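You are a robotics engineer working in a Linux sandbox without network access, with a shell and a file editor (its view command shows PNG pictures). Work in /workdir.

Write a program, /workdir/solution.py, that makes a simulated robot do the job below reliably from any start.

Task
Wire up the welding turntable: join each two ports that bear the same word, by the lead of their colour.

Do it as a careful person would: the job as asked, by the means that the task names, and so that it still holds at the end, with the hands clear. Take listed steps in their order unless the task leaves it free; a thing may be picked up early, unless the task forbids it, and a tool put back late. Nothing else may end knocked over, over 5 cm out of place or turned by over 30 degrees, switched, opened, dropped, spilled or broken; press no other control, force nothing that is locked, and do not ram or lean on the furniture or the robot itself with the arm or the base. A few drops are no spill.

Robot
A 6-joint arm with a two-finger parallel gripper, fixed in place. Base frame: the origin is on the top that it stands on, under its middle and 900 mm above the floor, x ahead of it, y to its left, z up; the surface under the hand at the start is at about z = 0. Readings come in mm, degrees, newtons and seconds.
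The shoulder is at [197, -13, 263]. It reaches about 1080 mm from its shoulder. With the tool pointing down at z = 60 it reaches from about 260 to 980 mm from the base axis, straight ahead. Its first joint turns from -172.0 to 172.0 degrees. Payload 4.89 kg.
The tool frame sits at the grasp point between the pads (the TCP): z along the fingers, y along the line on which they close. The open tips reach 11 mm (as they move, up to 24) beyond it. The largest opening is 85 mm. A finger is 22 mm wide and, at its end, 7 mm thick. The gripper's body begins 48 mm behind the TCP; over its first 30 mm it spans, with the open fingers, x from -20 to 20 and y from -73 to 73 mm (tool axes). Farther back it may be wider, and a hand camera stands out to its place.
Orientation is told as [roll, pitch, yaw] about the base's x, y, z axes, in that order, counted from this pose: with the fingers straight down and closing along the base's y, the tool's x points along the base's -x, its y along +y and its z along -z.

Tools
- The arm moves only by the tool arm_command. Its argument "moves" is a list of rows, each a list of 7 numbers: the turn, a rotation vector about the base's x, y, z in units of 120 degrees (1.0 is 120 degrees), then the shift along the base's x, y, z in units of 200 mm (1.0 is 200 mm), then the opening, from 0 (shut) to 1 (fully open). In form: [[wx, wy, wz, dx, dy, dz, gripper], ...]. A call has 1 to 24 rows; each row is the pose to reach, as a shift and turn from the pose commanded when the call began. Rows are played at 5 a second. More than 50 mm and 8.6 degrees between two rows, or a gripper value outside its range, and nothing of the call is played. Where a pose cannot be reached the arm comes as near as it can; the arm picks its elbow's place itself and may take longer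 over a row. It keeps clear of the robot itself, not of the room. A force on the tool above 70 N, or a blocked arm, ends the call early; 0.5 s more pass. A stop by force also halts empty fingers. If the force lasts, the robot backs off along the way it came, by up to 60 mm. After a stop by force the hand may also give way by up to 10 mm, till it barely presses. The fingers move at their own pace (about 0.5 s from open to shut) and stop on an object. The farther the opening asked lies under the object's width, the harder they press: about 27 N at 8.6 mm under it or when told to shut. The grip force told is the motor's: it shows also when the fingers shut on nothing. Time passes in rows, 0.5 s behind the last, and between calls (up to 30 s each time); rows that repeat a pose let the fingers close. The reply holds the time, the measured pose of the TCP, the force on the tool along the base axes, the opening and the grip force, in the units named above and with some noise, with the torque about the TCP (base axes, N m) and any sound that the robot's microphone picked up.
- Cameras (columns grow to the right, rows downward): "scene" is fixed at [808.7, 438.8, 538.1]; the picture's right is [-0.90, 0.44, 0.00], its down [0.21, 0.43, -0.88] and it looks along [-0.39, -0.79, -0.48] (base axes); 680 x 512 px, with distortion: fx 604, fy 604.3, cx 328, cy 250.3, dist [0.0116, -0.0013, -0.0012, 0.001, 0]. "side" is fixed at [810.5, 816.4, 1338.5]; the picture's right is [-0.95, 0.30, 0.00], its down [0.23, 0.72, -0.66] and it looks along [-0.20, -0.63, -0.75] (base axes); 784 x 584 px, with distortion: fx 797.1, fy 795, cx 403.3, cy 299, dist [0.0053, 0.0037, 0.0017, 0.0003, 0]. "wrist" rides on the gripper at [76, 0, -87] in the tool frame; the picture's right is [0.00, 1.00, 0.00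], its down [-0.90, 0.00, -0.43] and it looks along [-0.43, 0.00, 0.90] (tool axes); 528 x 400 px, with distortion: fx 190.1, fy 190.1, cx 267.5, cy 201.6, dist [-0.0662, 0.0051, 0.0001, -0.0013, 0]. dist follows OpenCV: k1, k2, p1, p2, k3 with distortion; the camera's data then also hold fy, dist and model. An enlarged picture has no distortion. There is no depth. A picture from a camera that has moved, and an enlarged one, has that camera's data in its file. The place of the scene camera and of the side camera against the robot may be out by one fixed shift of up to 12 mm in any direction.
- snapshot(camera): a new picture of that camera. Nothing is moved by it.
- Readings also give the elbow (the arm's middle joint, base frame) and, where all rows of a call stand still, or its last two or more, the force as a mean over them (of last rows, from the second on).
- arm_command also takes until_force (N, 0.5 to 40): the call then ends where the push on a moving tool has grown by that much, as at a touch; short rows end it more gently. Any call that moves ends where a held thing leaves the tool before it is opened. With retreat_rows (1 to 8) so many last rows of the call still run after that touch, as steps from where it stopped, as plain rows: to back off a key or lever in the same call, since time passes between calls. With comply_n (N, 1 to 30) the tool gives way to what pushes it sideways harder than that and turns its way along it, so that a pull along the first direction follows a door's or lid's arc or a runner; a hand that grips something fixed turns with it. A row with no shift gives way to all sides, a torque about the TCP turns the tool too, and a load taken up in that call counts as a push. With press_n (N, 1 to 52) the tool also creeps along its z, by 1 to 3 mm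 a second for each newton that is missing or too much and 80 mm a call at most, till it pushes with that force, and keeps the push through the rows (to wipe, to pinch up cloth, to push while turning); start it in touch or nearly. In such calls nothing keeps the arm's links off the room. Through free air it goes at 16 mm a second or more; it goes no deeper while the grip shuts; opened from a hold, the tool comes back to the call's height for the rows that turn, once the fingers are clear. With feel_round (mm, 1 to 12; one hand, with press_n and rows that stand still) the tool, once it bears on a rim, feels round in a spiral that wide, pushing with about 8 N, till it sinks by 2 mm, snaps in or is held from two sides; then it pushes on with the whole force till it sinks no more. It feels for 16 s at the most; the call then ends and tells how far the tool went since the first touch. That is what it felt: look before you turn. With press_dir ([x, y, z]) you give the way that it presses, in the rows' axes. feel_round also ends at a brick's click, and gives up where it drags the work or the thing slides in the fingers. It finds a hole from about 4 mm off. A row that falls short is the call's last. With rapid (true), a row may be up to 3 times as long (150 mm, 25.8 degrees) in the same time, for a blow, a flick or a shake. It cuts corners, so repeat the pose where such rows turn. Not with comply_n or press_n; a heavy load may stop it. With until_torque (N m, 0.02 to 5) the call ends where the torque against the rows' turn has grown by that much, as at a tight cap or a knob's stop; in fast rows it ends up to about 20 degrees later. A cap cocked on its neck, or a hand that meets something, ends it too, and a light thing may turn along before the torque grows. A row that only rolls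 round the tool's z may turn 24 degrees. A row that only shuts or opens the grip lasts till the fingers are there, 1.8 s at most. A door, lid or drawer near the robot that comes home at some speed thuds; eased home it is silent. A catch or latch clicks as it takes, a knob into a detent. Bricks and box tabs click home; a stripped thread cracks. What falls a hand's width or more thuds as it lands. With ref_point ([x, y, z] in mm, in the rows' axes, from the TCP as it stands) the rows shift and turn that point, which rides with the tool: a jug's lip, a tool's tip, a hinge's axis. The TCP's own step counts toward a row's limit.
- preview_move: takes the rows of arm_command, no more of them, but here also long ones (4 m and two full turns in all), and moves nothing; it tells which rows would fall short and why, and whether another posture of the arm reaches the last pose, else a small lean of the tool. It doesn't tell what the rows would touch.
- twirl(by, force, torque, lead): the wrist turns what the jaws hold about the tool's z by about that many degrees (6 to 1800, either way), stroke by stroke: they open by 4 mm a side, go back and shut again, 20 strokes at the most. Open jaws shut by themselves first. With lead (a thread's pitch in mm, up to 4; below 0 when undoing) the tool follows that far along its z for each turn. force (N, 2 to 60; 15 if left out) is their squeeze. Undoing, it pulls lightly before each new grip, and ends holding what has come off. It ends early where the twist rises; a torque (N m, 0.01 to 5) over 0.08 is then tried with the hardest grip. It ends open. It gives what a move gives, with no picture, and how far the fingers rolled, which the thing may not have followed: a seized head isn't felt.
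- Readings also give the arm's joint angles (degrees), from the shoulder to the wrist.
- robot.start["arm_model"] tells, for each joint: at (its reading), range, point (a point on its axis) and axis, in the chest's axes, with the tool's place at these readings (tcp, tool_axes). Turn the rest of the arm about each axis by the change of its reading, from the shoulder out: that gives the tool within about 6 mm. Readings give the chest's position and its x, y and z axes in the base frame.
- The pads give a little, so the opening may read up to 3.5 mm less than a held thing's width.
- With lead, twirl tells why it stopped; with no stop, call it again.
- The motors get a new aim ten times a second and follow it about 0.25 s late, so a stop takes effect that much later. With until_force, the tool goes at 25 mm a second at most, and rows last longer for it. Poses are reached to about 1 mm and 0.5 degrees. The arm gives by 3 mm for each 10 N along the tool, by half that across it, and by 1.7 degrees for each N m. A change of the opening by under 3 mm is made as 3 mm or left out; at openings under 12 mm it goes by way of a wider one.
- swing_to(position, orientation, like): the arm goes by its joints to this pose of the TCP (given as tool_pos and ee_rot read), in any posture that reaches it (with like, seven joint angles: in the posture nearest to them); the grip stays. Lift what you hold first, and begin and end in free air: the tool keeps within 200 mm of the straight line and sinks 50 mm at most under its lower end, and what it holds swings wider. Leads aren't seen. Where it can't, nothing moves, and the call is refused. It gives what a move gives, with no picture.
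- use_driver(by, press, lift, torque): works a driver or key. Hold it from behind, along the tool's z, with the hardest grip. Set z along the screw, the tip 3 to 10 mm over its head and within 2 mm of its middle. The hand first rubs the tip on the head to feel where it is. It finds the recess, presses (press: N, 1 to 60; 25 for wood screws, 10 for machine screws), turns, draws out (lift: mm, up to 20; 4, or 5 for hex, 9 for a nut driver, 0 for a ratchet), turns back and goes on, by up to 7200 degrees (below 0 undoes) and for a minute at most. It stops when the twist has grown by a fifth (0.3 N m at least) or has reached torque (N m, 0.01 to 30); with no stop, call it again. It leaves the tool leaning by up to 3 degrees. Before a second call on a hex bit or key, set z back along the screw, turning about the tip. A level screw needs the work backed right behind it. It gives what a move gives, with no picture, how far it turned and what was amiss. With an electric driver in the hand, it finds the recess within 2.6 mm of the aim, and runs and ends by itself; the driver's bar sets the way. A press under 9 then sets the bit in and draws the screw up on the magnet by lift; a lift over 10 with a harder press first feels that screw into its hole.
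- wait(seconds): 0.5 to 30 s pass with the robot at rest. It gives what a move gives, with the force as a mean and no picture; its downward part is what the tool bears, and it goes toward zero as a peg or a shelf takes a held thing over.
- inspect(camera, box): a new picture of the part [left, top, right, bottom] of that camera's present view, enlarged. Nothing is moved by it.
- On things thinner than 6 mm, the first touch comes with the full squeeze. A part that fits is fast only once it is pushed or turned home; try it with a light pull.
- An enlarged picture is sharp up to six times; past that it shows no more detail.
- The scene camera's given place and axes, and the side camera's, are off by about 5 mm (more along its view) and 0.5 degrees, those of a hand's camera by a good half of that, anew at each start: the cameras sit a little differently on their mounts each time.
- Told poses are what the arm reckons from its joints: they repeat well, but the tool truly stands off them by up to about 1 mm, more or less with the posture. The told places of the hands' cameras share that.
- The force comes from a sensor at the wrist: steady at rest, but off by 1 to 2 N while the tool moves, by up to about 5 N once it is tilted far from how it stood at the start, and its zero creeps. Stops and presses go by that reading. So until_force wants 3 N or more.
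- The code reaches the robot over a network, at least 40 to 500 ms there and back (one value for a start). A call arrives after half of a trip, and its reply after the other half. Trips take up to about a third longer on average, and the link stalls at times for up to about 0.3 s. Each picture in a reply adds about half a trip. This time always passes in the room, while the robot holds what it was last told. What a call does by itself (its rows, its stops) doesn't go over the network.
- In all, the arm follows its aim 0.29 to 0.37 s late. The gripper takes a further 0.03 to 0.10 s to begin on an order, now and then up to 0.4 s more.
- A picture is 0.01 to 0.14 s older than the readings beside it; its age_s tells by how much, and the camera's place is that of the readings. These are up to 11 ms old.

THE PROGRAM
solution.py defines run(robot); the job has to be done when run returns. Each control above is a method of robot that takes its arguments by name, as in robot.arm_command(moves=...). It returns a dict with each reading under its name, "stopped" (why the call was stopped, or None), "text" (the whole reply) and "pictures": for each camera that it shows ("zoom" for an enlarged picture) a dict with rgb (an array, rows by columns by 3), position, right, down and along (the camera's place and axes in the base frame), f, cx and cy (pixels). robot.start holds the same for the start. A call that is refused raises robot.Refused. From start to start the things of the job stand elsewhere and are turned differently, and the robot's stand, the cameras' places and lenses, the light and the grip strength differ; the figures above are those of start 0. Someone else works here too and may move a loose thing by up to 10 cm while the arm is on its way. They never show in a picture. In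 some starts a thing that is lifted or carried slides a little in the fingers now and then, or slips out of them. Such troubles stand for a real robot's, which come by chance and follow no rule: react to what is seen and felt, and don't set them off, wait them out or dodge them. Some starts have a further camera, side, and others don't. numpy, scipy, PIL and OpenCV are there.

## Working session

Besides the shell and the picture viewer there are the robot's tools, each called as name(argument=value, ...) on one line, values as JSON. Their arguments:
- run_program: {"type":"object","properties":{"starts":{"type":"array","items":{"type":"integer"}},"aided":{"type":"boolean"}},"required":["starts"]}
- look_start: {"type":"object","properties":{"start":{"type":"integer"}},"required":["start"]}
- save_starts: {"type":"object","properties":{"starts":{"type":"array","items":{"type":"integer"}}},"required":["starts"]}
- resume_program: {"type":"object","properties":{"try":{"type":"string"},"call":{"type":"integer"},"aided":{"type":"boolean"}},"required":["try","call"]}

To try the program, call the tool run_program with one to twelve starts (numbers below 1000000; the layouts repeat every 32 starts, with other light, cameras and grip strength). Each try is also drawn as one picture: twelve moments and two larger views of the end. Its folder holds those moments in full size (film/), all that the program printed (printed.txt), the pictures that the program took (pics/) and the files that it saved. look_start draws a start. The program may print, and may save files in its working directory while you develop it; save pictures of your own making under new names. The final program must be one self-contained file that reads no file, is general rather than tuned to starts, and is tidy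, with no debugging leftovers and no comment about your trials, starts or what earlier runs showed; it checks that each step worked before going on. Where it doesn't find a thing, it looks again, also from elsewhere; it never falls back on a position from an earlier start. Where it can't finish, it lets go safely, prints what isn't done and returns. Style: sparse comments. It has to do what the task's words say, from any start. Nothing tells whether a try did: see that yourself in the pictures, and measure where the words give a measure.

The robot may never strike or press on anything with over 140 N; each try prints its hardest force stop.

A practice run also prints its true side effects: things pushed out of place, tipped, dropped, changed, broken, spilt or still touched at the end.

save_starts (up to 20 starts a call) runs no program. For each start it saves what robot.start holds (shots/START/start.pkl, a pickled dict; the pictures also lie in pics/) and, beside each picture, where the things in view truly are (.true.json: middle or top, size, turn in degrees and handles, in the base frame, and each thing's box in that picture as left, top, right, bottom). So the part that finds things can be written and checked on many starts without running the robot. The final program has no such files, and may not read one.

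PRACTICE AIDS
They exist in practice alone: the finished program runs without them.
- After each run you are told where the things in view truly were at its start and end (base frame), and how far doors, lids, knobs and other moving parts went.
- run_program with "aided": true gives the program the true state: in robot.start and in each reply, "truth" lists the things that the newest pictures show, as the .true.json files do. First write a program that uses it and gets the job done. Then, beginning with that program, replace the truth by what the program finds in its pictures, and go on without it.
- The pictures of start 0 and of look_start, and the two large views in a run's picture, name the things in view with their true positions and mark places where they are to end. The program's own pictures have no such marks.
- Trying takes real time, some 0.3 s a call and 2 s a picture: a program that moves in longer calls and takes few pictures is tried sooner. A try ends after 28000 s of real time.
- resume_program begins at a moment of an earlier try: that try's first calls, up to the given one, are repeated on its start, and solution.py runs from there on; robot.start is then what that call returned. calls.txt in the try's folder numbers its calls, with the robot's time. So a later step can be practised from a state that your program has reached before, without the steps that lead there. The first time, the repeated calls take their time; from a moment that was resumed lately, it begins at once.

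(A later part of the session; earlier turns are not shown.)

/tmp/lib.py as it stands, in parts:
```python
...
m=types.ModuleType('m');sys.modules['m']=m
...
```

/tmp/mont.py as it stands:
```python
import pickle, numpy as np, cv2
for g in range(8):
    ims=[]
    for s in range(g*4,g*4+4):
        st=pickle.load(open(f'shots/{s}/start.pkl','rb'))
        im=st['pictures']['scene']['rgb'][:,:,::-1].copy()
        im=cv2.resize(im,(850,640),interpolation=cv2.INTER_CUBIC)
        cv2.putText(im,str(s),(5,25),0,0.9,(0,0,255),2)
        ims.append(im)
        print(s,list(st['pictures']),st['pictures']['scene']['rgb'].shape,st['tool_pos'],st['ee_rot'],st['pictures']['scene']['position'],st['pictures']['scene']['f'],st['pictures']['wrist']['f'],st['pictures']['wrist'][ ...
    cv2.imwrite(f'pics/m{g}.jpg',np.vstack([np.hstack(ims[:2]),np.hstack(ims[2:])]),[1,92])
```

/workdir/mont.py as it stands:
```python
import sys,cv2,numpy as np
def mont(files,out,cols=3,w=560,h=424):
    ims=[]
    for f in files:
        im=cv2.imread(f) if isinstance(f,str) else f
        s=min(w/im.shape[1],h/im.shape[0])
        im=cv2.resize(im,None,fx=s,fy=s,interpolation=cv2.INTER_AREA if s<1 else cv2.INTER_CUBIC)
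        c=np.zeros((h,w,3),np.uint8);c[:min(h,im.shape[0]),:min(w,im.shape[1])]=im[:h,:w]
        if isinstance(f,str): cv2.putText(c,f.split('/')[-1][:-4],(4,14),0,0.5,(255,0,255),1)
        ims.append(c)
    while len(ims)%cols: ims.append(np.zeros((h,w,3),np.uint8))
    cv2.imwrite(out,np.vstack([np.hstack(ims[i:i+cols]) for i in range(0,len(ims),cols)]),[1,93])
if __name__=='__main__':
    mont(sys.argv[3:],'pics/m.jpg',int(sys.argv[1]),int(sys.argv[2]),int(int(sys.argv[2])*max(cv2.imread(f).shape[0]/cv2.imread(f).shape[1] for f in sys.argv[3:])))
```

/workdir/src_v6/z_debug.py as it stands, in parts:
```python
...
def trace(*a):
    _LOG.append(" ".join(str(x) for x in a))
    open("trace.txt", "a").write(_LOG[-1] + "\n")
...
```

View /workdir/runs/028_start1027/film.png

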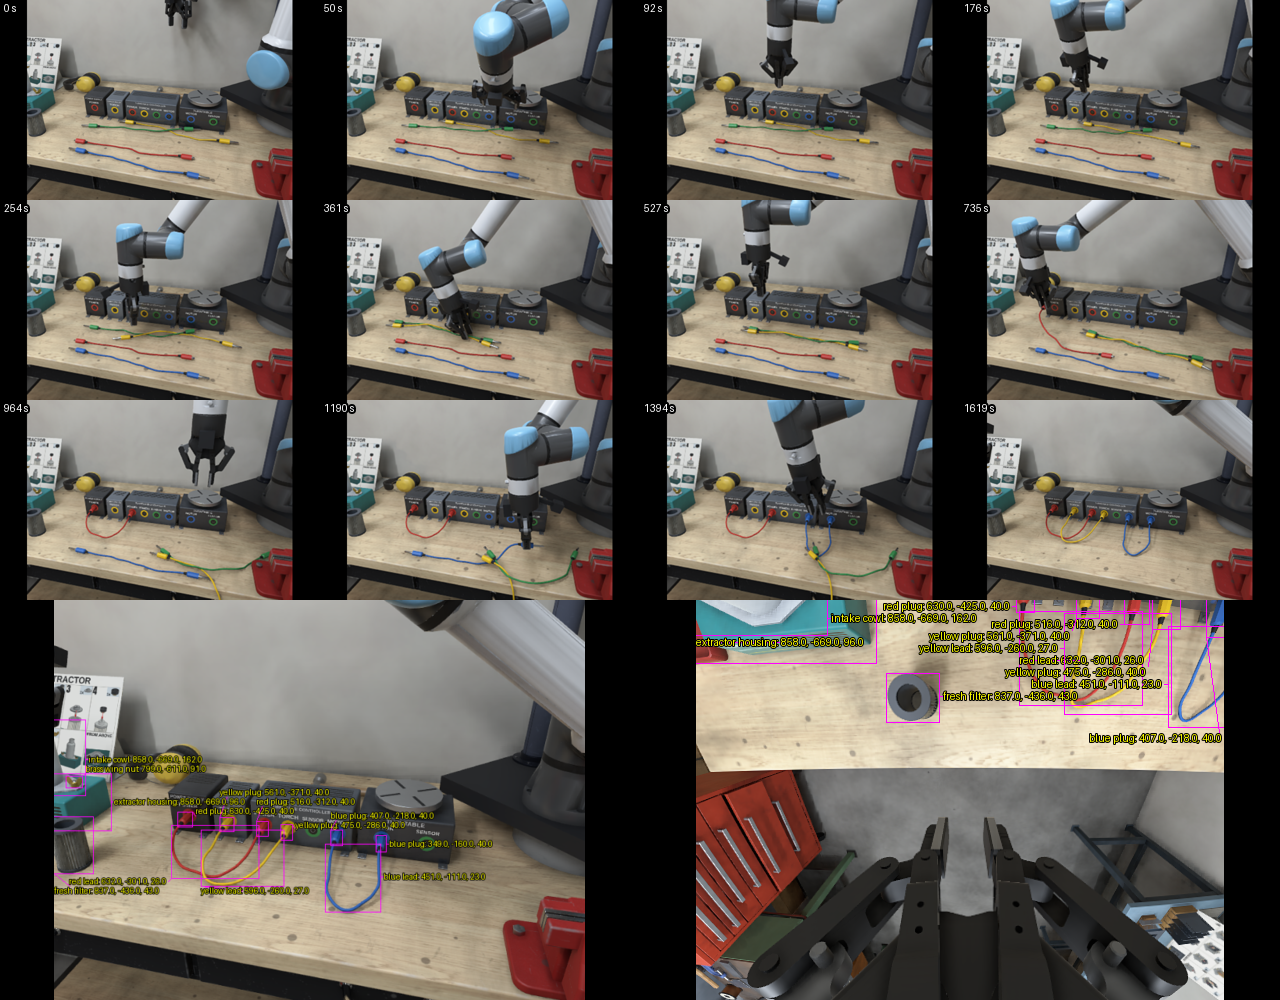

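```bash
cd /workdir && cat /tmp/chart.py; cat /tmp/lib.py; sed -n 905,935p runs/028_start1027/trace.txt | cut -c1-230
```

```text
exec(open('/tmp/lib.py').read())
def surveys(run):
    F,M,P,wood=calib(run);S=[]
    for f in [f[:-4] for f in sorted(glob.glob(run+'/pics/*zoom.png'),key=lambda f:int(os.path.basename(f).split('_')[0]))]:
        e=apply(inv(F),json.load(open(f+'.json'))['position'])
        if e[2]<335: continue
        if e[0]<140 and (not S or sum(x<140 for _,x in S[-1])==3): S.append([])
        if not S: S.append([])
        S[-1].append((f,e[0]))
    return F,M,wood,[[f for f,x in s] for s in S]
def chart(F,M,wood,fs):
    vs=[load(f,F,M,wood) for f in fs[:3]]
    near=np.argmin([np.abs(v.eye[1]-GRID[...,1]) for v in vs],0)
    im=np.zeros((*MAP_SIZE,3))
    for k,v in enumerate(vs): im[near==k]=v.sample(v.project(GRID))[near==k]
    return np.ascontiguousarray(im[90:450,90:930,::-1].astype(np.uint8))
if __name__=='__main__':
    ims=[]
    for a in sys.argv[1:]:
        r,s,ks=a.split(':');F,M,wood,S=surveys('runs/%s_start%s'%(r,s))
        for k in ks.split(','):
            n='/tmp/c%s_%s.png'%(s,k);cv2.imwrite(n,chart(F,M,wood,S[int(k)]));ims.append(n)
    os.system('python3 mont.py 2 800 '+' '.join(ims))
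import sys,types,os,json,pickle,glob,time,re
os.chdir('/workdir');sys.path.insert(0,'/workdir')
m=types.ModuleType('m');sys.modules['m']=m
exec('\n'.join(open(f).read() for f in sorted(glob.glob('src/*.py'))),m.__dict__)
m.trace=print
globals().update({k:v for k,v in m.__dict__.items() if not k.startswith('__')})
from mont import mont
def load(f,F=np.eye(4),M=np.eye(4),wood=None):
    d=json.load(open(f+'.json'));d['rgb']=cv2.imread(f+'.png')[:,:,::-1];return View(d,F,M,wood)
def overlay(v,col,plug,tool=None,k=2):
    im=v.rgb[:,:,::-1].astype(np.uint8).copy();im=cv2.resize(im,None,fx=k,fy=k,interpolation=cv2.INTER_CUBIC)
    E=m.visible_edges(v,col,plug,True,tool);p=E[0];o=E[2];w=m.edge_matches(v,col,plug,E,.5)[2]
    for q,ww,oo in zip(v.project(apply(plug,p)),w,o): cv2.circle(im,tuple(((q*k+(k-1)/2)*8).round().astype(int).tolist()),12,(255,255,255) if ww>.2 else (255,0,255),-1,cv2.LINE_AA,3)
    return im
def crop(im,v,plug,w=440,h=640,k=2):
    c=(v.project(apply(plug,-15*X))*k).astype(int);c=np.clip(c,[w//2,h//2],[im.shape[1]-w//2,im.shape[0]-h//2]);return im[c[1]-h//2:c[1]+h//2,c[0]-w//2:c[0]+w//2]
def calib(run):
    fs=sorted(glob.glob(run+'/pics/*_wrist.png'))
    F=panel_frame(load(run+'/pics/000_scene'));F=F@panel_frame(load(fs[1][:-4],F))
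    F,M,P=fit_ports([load(f[:-4]) for f in fs[2:8]],F)
    v=load(fs[7][:-4],F,M);top=lattice(range(40,200,4),range(-200,200,4),[0])
    st=load(run+'/pics/000_wrist');s=int(run.split('start')[-1])
    return F,M,P,np.median(v.sample(v.project(top)[None])[0],0)
NOM=pose([76,0,-86.6],np.array([[0,1,0],[-.9033,0,-.429],[-.429,0,.9033]]).T)
   loose yellow 0.94 [216. 156.] 40
   loose green 1.45 [115. 362.] 156
   loose green 1.42 [151. 126.] -160
   option yellow 0 24.9 (7.5, False) covered
   option yellow 1 89.2 (3.0, True) 
   option green 0 25.5 None covered
   option green 1 45.5 None 
== take yellow 0
   t1380 [190.6 131.3 175. ] az44 [0. 0.] err [0.  0.2 0.2] F [ 0.8  0.3 -1.2] T [-0.08  0.05 -0.04] w 22.2 j7 67  
   t1384 [190.6 131.3 105.2] az44 [0. 0.] err [-0.2  0.3  0.2] F [ 0.8  1.2 -0.7] T [-0.19  0.08 -0.05] w 22.2 j7 67 {'until_force': 10} 
   fits [0.8]
lying [171.1 110.6  12.1] [  -6.9    0.5 -136.7] 0.8 guess [171.2 112.5   7.4] [   0.    0. -136.]
grasp [-23.1   3.1  19.1] [170.2 -20.7   3.5] 23 True 5.0 0
   t1390 [190.5 131.4 220. ] az44 [0. 0.] err [-0.2  0.3  0.3] F [ 0.8  0.2 -1.1] T [-0.06  0.08 -0.05] w 22.2 j7 67 {'until_force': 6} 
   t1394 [191.2 125.  187.9] az174 [-12. -14.] err [-0.2  0.1  0.1] F [ 0.8  0.3 -1.3] T [-0.    0.11  0.04] w 22.2 j7 -59  
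   t1397 [191.4 122.4 175. ] az-134 [-16. -20.] err [-0.2  0.3  0.2] F [0.8 1.4 0.9] T [-0.21 -0.03  0.08] w 22.2 j7 -101  
   t1401 [191.4 122.4 105.9] az-134 [-16. -20.] err [0.4 0.3 0.2] F [0.8 1.7 0.9] T [-0.28 -0.04  0.13] w 22.2 j7 -101 {'until_force': 10} 
   t1404 [191.4 122.4  30.9] az-134 [-16. -20.] err [ 0.4 -0.   0.8] F [0.8 2.5 1.8] T [-0.33 -0.01  0.17] w 22.6 j7 -101 {'until_force': 6} 
   t1406 [191.4 122.4  30.9] az-134 [-16. -20.] err [ 0.6 -1.2  0.8] F [1.1 2.5 1.5] T [-0.32  0.02  0.11] w 15.6 j7 -101  ['stops so far: 1, the hardest at 70 N', 'stopped in row 3: the force on the tool passed its limit at 70 N 
back out [30. 28.  0.]
   t1409 [222.3 149.7  40.4] az-134 [-17. -20.] err [-0.5  0.5 -0.3] F [-0.2  1.2  0.1] T [-0.24 -0.1   0.07] w 15.6 j7 -96 {'until_force': 6} ['stops so far: 1, the hardest at 70 N']
   t1412 [222.3 149.7  96.8] az-134 [-17. -20.] err [-0.5  0.6 -0.3] F [ 0.8  1.8 -0.2] T [-0.28  0.02  0.11] w 15.6 j7 -96 {'until_force': 6} ['stops so far: 1, the hardest at 70 N']
   fits [0.33 0.76]
held [0.4 0.  0.5] [14.4  1.   0.1] 0.76
   t1414 [222.2 149.9  96.7] az-134 [-17. -20.] err [-0.4  0.5 -0.2] F [ 1.   1.7 -0.2] T [-0.26  0.05  0.1 ] w 15.6 j7 -96 {'until_force': 6} ['stops so far: 1, the hardest at 70 N']
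   t1428 [  91.3 -142.9   96.4] az180 [  0. -22.] err [0.2 0.1 0.2] F [ 1.1  1.8 -0.4] T [-0.25  0.05  0.11] w 15.2 j7 -77 {'until_force': 6} ['heard: thud, thud', 'stops so far: 1, the hardest at 70 N']
   t1430 [  79.3 -142.9   58.2] az180 [  0. -22.] err [-0.1  0.2  0.2] F [1.1 1.5 0.4] T [-0.23 -0.    0.08] w 15.2 j7 -78 {'until_force': 10} ['stops so far: 1, the hardest at 70 N']
   fits [0.81]
held [ 0.1 -0.3 -2.5] [-5.2  0.  -0.6] 0.81
   t1432 [  56.4 -142.9   60.6] az-180 [  0. -22.] err [0.2 0.  0.2] F [1.4 2.  0.5] T [-0.26  0.04  0.09] w 15.2 j7 -80 {'until_force': 10} ['stops so far: 1, the hardest at 70 N']
   t1434 [  50.  -142.9   60.7] az-180 [  0. -22.] err [-0.1 -0.6  0.6] F [2.2 1.9 2.3] T [-0.25  0.13  0.1 ] w 15.2 j7 -81  ['stops so far: 1, the hardest at 70 N']
```

```bash
cd /workdir && python3 /tmp/chart.py 028:1027:0,2,3,5,6,7,8,9,15,16,17,19
```

```text
(no output)
```

View /workdir/pics/m.jpg

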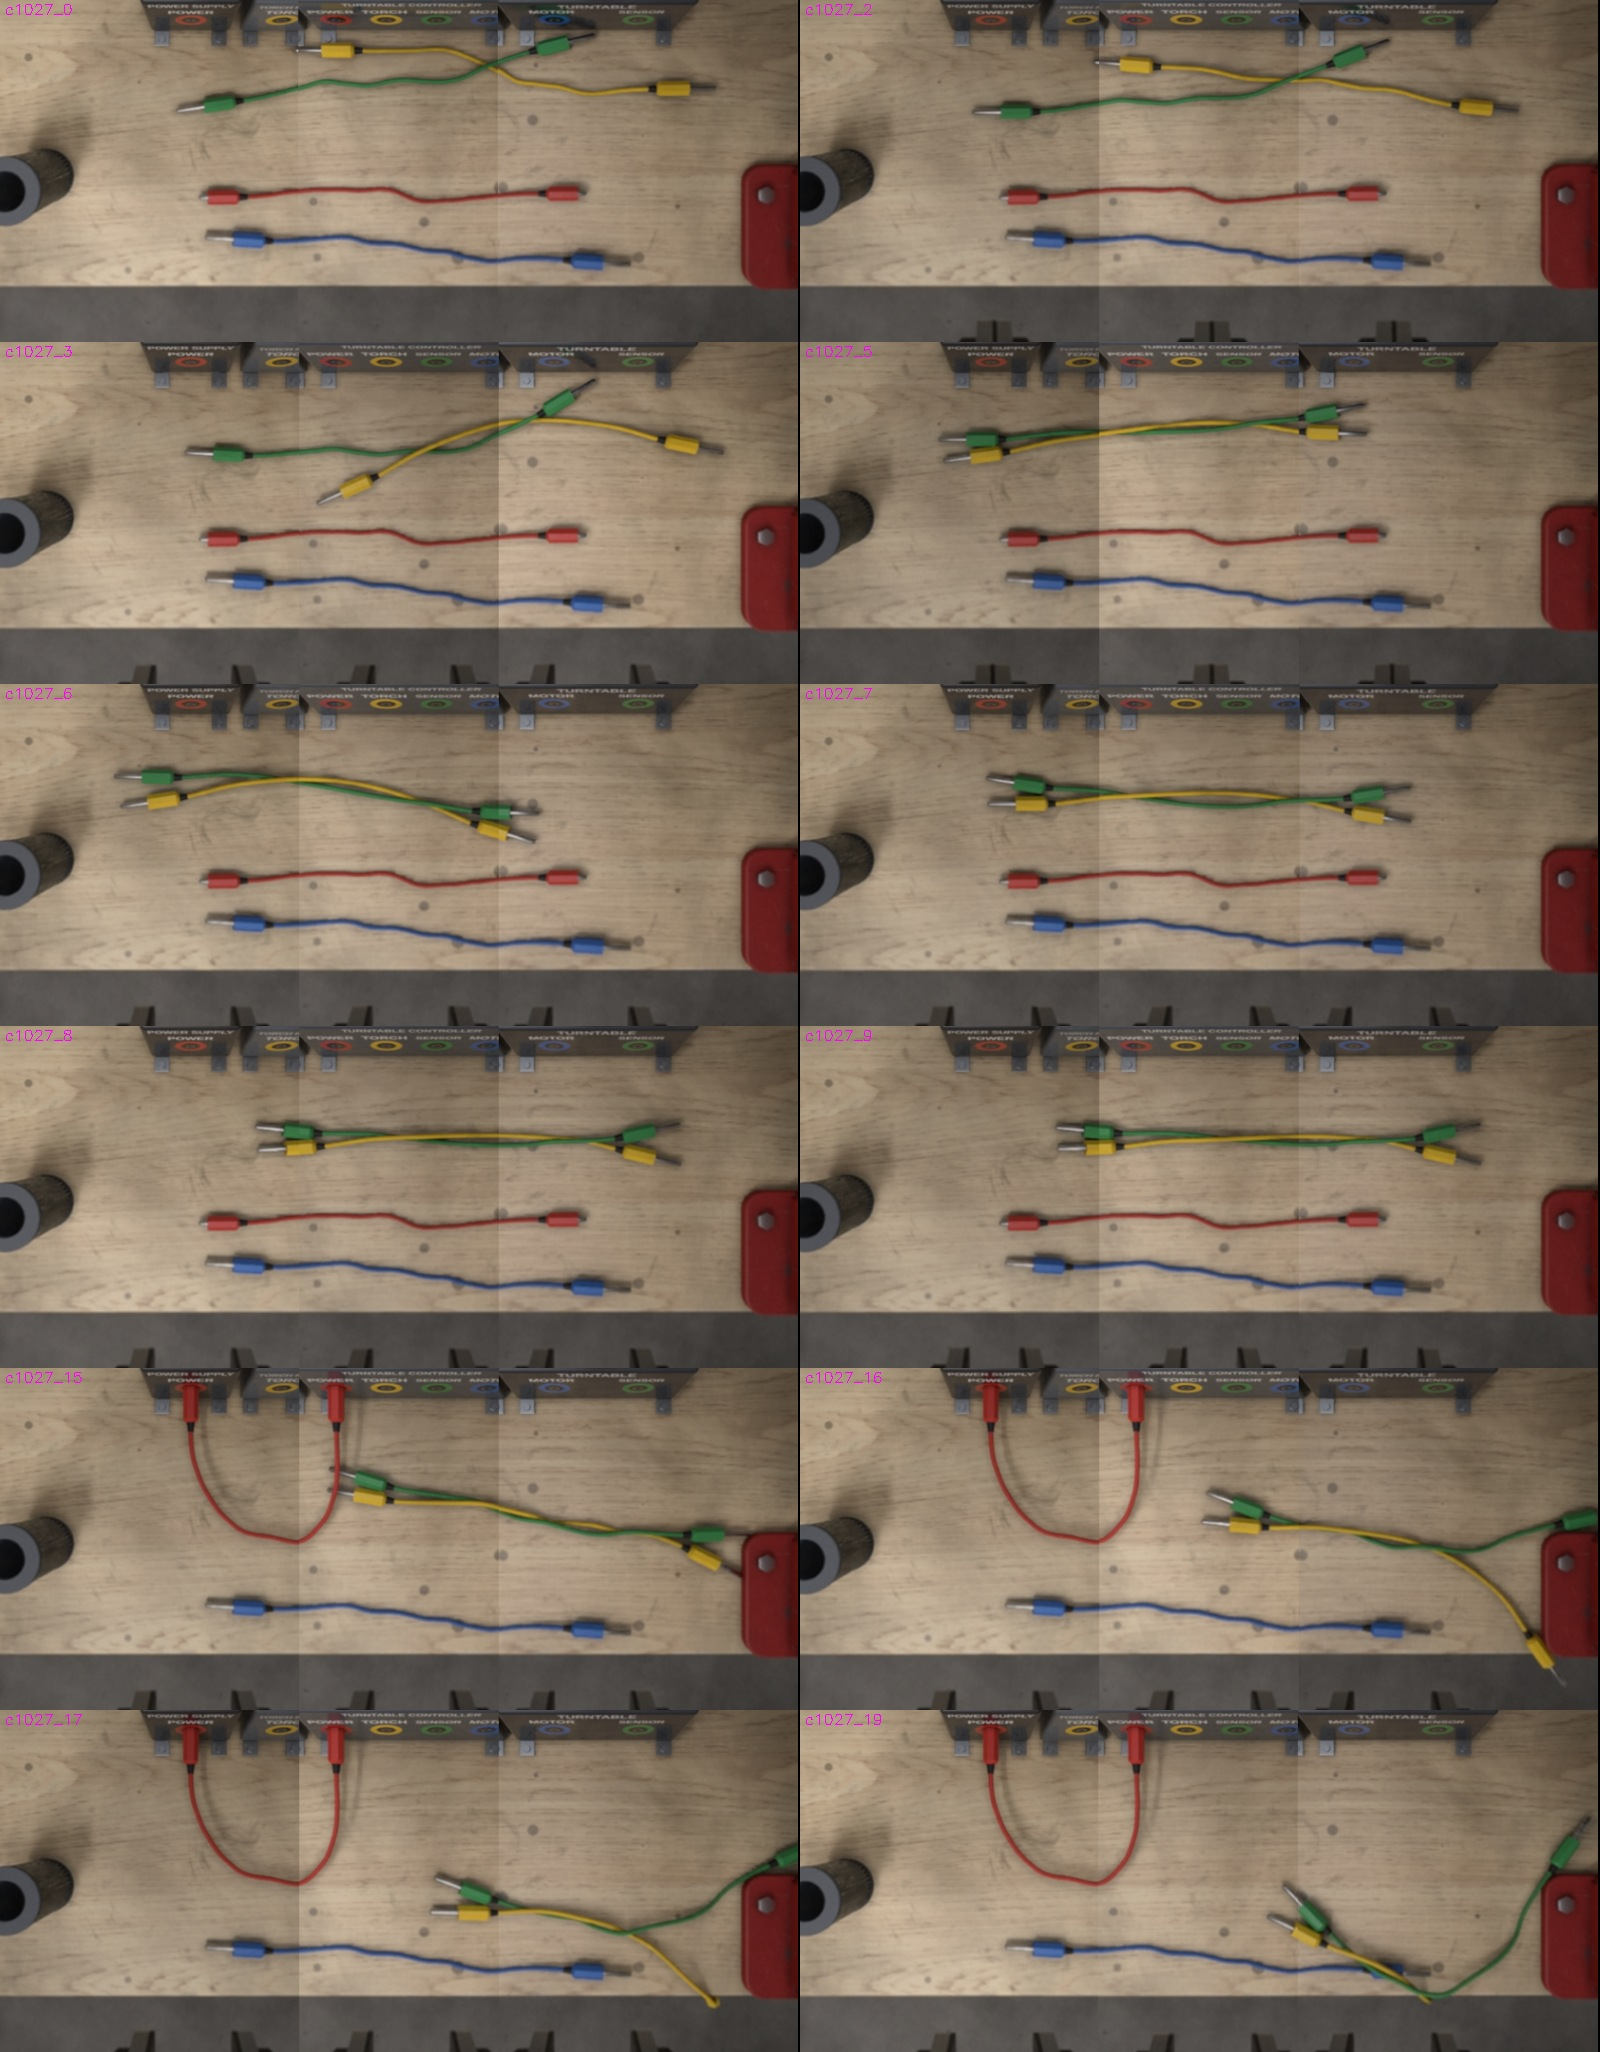

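```bash
cd /workdir && python3 /tmp/chart.py 027:1027:2,3,4,5,6,7,8,9,10,11 && python3 - <<'E'
import cv2
im=cv2.imread('/workdir/pics/m.jpg');cv2.imwrite('/workdir/pics/m.jpg',cv2.resize(im,None,fx=.75,fy=.75,interpolation=cv2.INTER_AREA))
E
grep -n '== \|   option' runs/028_start1027/trace.txt | sed -n 1,48p | cut -c1-90 | awk '{printf "%s; ", $0} /==/{print ""}' | sed 's/[0-9]*:   option //g'
```

```text
red 0 54.1 (0.0, True) ; red 1 74.7 (0.0, True) ; yellow 0 17.5 None ; yellow 1 48.5 (0.5, True) ; green 0 35.7 (0.0, True) ; green 1 19.6 None ; blue 0 89.8 (0.0, True) ; blue 1 66.8 (0.0, True) ; 43:== roll [ 22.5 -91.    7.4] [  0.   0. -88.] 0 10; 
red 0 53.6 (0.0, True) ; red 1 74.2 (0.0, True) ; yellow 0 17.9 (5.8, False) ; yellow 1 48.9 (0.0, True) ; green 0 34.2 (0.0, True) ; green 1 17.5 None ; blue 0 88.2 (0.0, True) ; blue 1 65.1 (0.0, True) ; 70:== roll [ 16.4 164.    7.4] [  0.   0. 112.] 0 10; 
red 0 52.5 (0.0, True) ; red 1 73.1 (0.0, True) ; yellow 0 16.9 (5.8, False) ; yellow 1 48.0 (0.4, True) ; green 0 34.7 (0.0, True) ; green 1 18.8 None ; blue 0 87.9 (0.0, True) ; blue 1 64.9 (0.0, True) ; 97:== take yellow 0; 
red 0 35.6 (0.0, True) ; red 1 56.2 (0.0, True) ; yellow 0 19.5 None ; yellow 1 52.3 (0.5, True) ; green 0 33.1 (0.0, True) ; green 1 21.6 (14.3, False) ; blue 0 85.2 (0.0, True) ; blue 1 62.2 (0.0, True) ; 133:== tug yellow 0 [109.5 -32.7  24.6] [180.   0. -64.] 0.6; 
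141:== tug yellow 0 [107.4 -29.   24.6] [180.   0. -64.] 1.8; 
red 0 47.0 (0.0, True) ; red 1 67.6 (0.0, True) ; yellow 0 21.2 None ; yellow 1 21.4 None ; green 0 44.7 None ; green 1 18.5 None ; blue 0 96.7 (0.0, True) ; blue 1 73.7 (0.0, True) ; 172:== roll [ 39.4 135.    7.4] [ 0.  0. 96.] 0 10; 
red 0 46.1 (0.0, True) ; red 1 66.7 (0.0, True) ; 
```

View /workdir/pics/m.jpg

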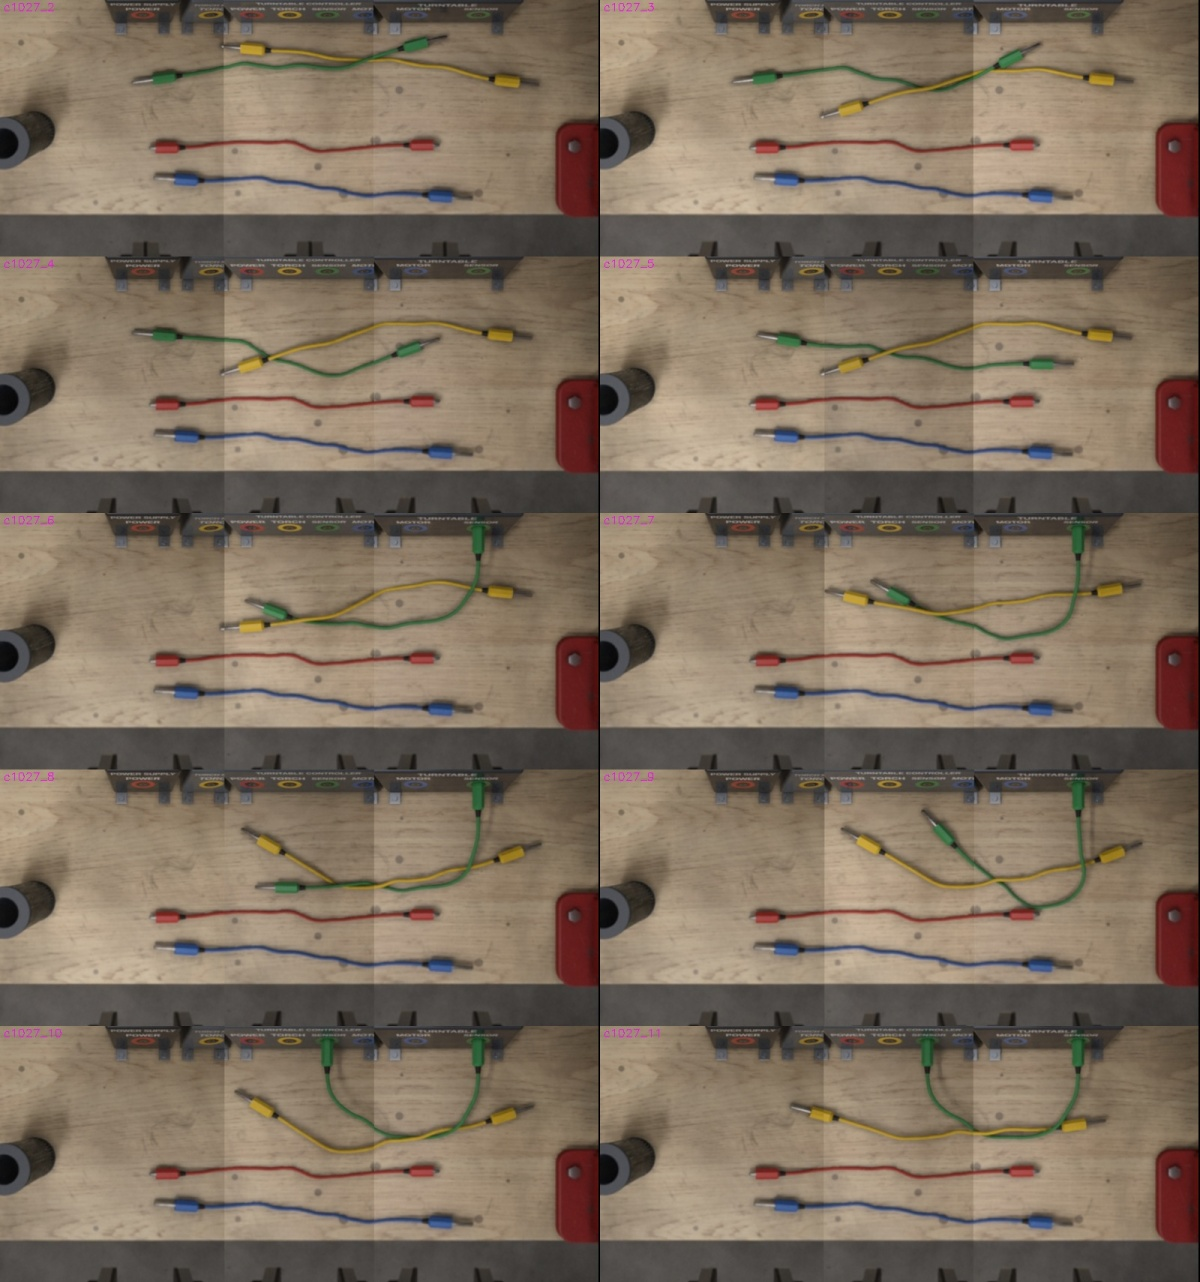

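```bash
cd /workdir && sed -n 133,150p runs/028_start1027/trace.txt | cut -c1-200; python3 - <<'E'
import re,glob,collections
# widths read at cord grips, over recent runs
W=[]
for f in sorted(glob.glob('/workdir/runs/02[2-8]_*/trace.txt')):
    for b in open(f).read().split('\n== ')[1:]:
        if b.startswith('tug'):
            ws=[float(x) for x in re.findall(r' w (\d+\.?\d*) ',b)]
            w=[x for x in ws if x<15.5]
            W.append((round(w[0]) if w else -1,'put down' in b))
print(sorted(collections.Counter(W).items()))
E
```

```text
== tug yellow 0 [109.5 -32.7  24.6] [180.   0. -64.] 0.6
   t226 [133.2  46.3 209.9] az23 [0. 0.] err [ 0.4 -0.2 -0. ] F [-0.1  0.7 -0.6] T [-0.14 -0.04 -0.02] w 16.4 j7 78  
   t229 [109.5 -32.7 175. ] az-64 [0. 0.] err [-0.2 -0.4  0. ] F [-0.2  0.6 -0.5] T [-0.11 -0.02 -0.02] w 16.4 j7 161  
   t234 [109.5 -32.7  84.6] az-64 [0. 0.] err [ 0.5  0.1 -0.4] F [ 0.1 -0.1 -0.9] T [-0.01  0.03  0.  ] w 16.4 j7 161 {'until_force': 10} 
   t237 [109.5 -32.7  24.6] az-64 [0. 0.] err [ 0.5 -0.2  0.1] F [ 0.5  0.4 -0.2] T [-0.08  0.06 -0.01] w 16.4 j7 161 {'until_force': 6} 
   t238 [109.6 -32.8  24.6] az-64 [0. 0.] err [ 0.4 -0.1  0.1] F [ 0.5  0.5 -0.1] T [-0.1   0.06 -0.02] w 14.8 j7 161  
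   t240 [109.7 -32.8  24.6] az-64 [0. 0.] err [ 0.3 -0.1  0.1] F [0.5 0.4 0. ] T [-0.06  0.06 -0.02] w 26.5 j7 161  
   t248 [109.7 -32.8 220. ] az-64 [0. 0.] err [-0.   0.3  0.5] F [ 0.7  0.1 -0.9] T [-0.03  0.07 -0.04] w 26.5 j7 161 {'until_force': 6} 
== tug yellow 0 [107.4 -29.   24.6] [180.   0. -64.] 1.8
   t250 [107.4 -29.  175. ] az-64 [0. 0.] err [-0.5 -0.   0. ] F [-1.1 -0.1 -1. ] T [-0.01 -0.19 -0.02] w 17.2 j7 160  
   t254 [107.4 -29.   84.6] az-64 [0. 0.] err [ 0.3 -0.2  0.4] F [-0.7  0.4 -0.6] T [-0.08 -0.13 -0.01] w 17.2 j7 160 {'until_force': 10} 
   t258 [107.4 -29.   24.6] az-64 [0. 0.] err [0.  0.2 0. ] F [-0.1 -0.1 -0.5] T [-0.01 -0.05 -0.01] w 17.2 j7 160 {'until_force': 6} 
   t259 [107.4 -29.   24.6] az-64 [0. 0.] err [0.  0.2 0. ] F [-0.1  0.1 -0.3] T [-0.03 -0.04 -0.01] w 7.4 j7 160  
   t260 [107.4 -28.9  36.6] az-64 [0. 0.] err [ 0.   0.3 -0.3] F [ 0.4  0.1 -1.6] T [-0.03  0.07 -0.03] w 7.4 j7 160 {'until_force': 6} 
put down [  90.  -250.4   19.4] [  0.   0. -75.]
   t269 [  78.1 -205.8   36.6] az-75 [0. 0.] err [-0.3  0.5  0.3] F [-0.4  0.7 -1.1] T [-0.13 -0.04 -0.03] w 7.4 j7 167 {'until_force': 6} 
   t270 [  78.  -205.7   24.9] az-75 [0. 0.] err [-0.1  0.1 11.1] F [-0.   0.7 -0.6] T [-0.09 -0.02 -0.04] w 7.4 j7 167 {'until_force': 6} ['stopped in row 1: the force on the tool changed by as much 
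   t272 [  77.9 -205.6   36. ] az-75 [ 0. -0.] err [ 0.  -0.1  0.2] F [ 0.1  0.5 -0.2] T [-0.07 -0.01 -0.03] w 26.1 j7 167  
[((-1, False), 19), ((3, True), 7), ((4, True), 30), ((7, True), 5), ((8, True), 25), ((15, False), 2)]
```

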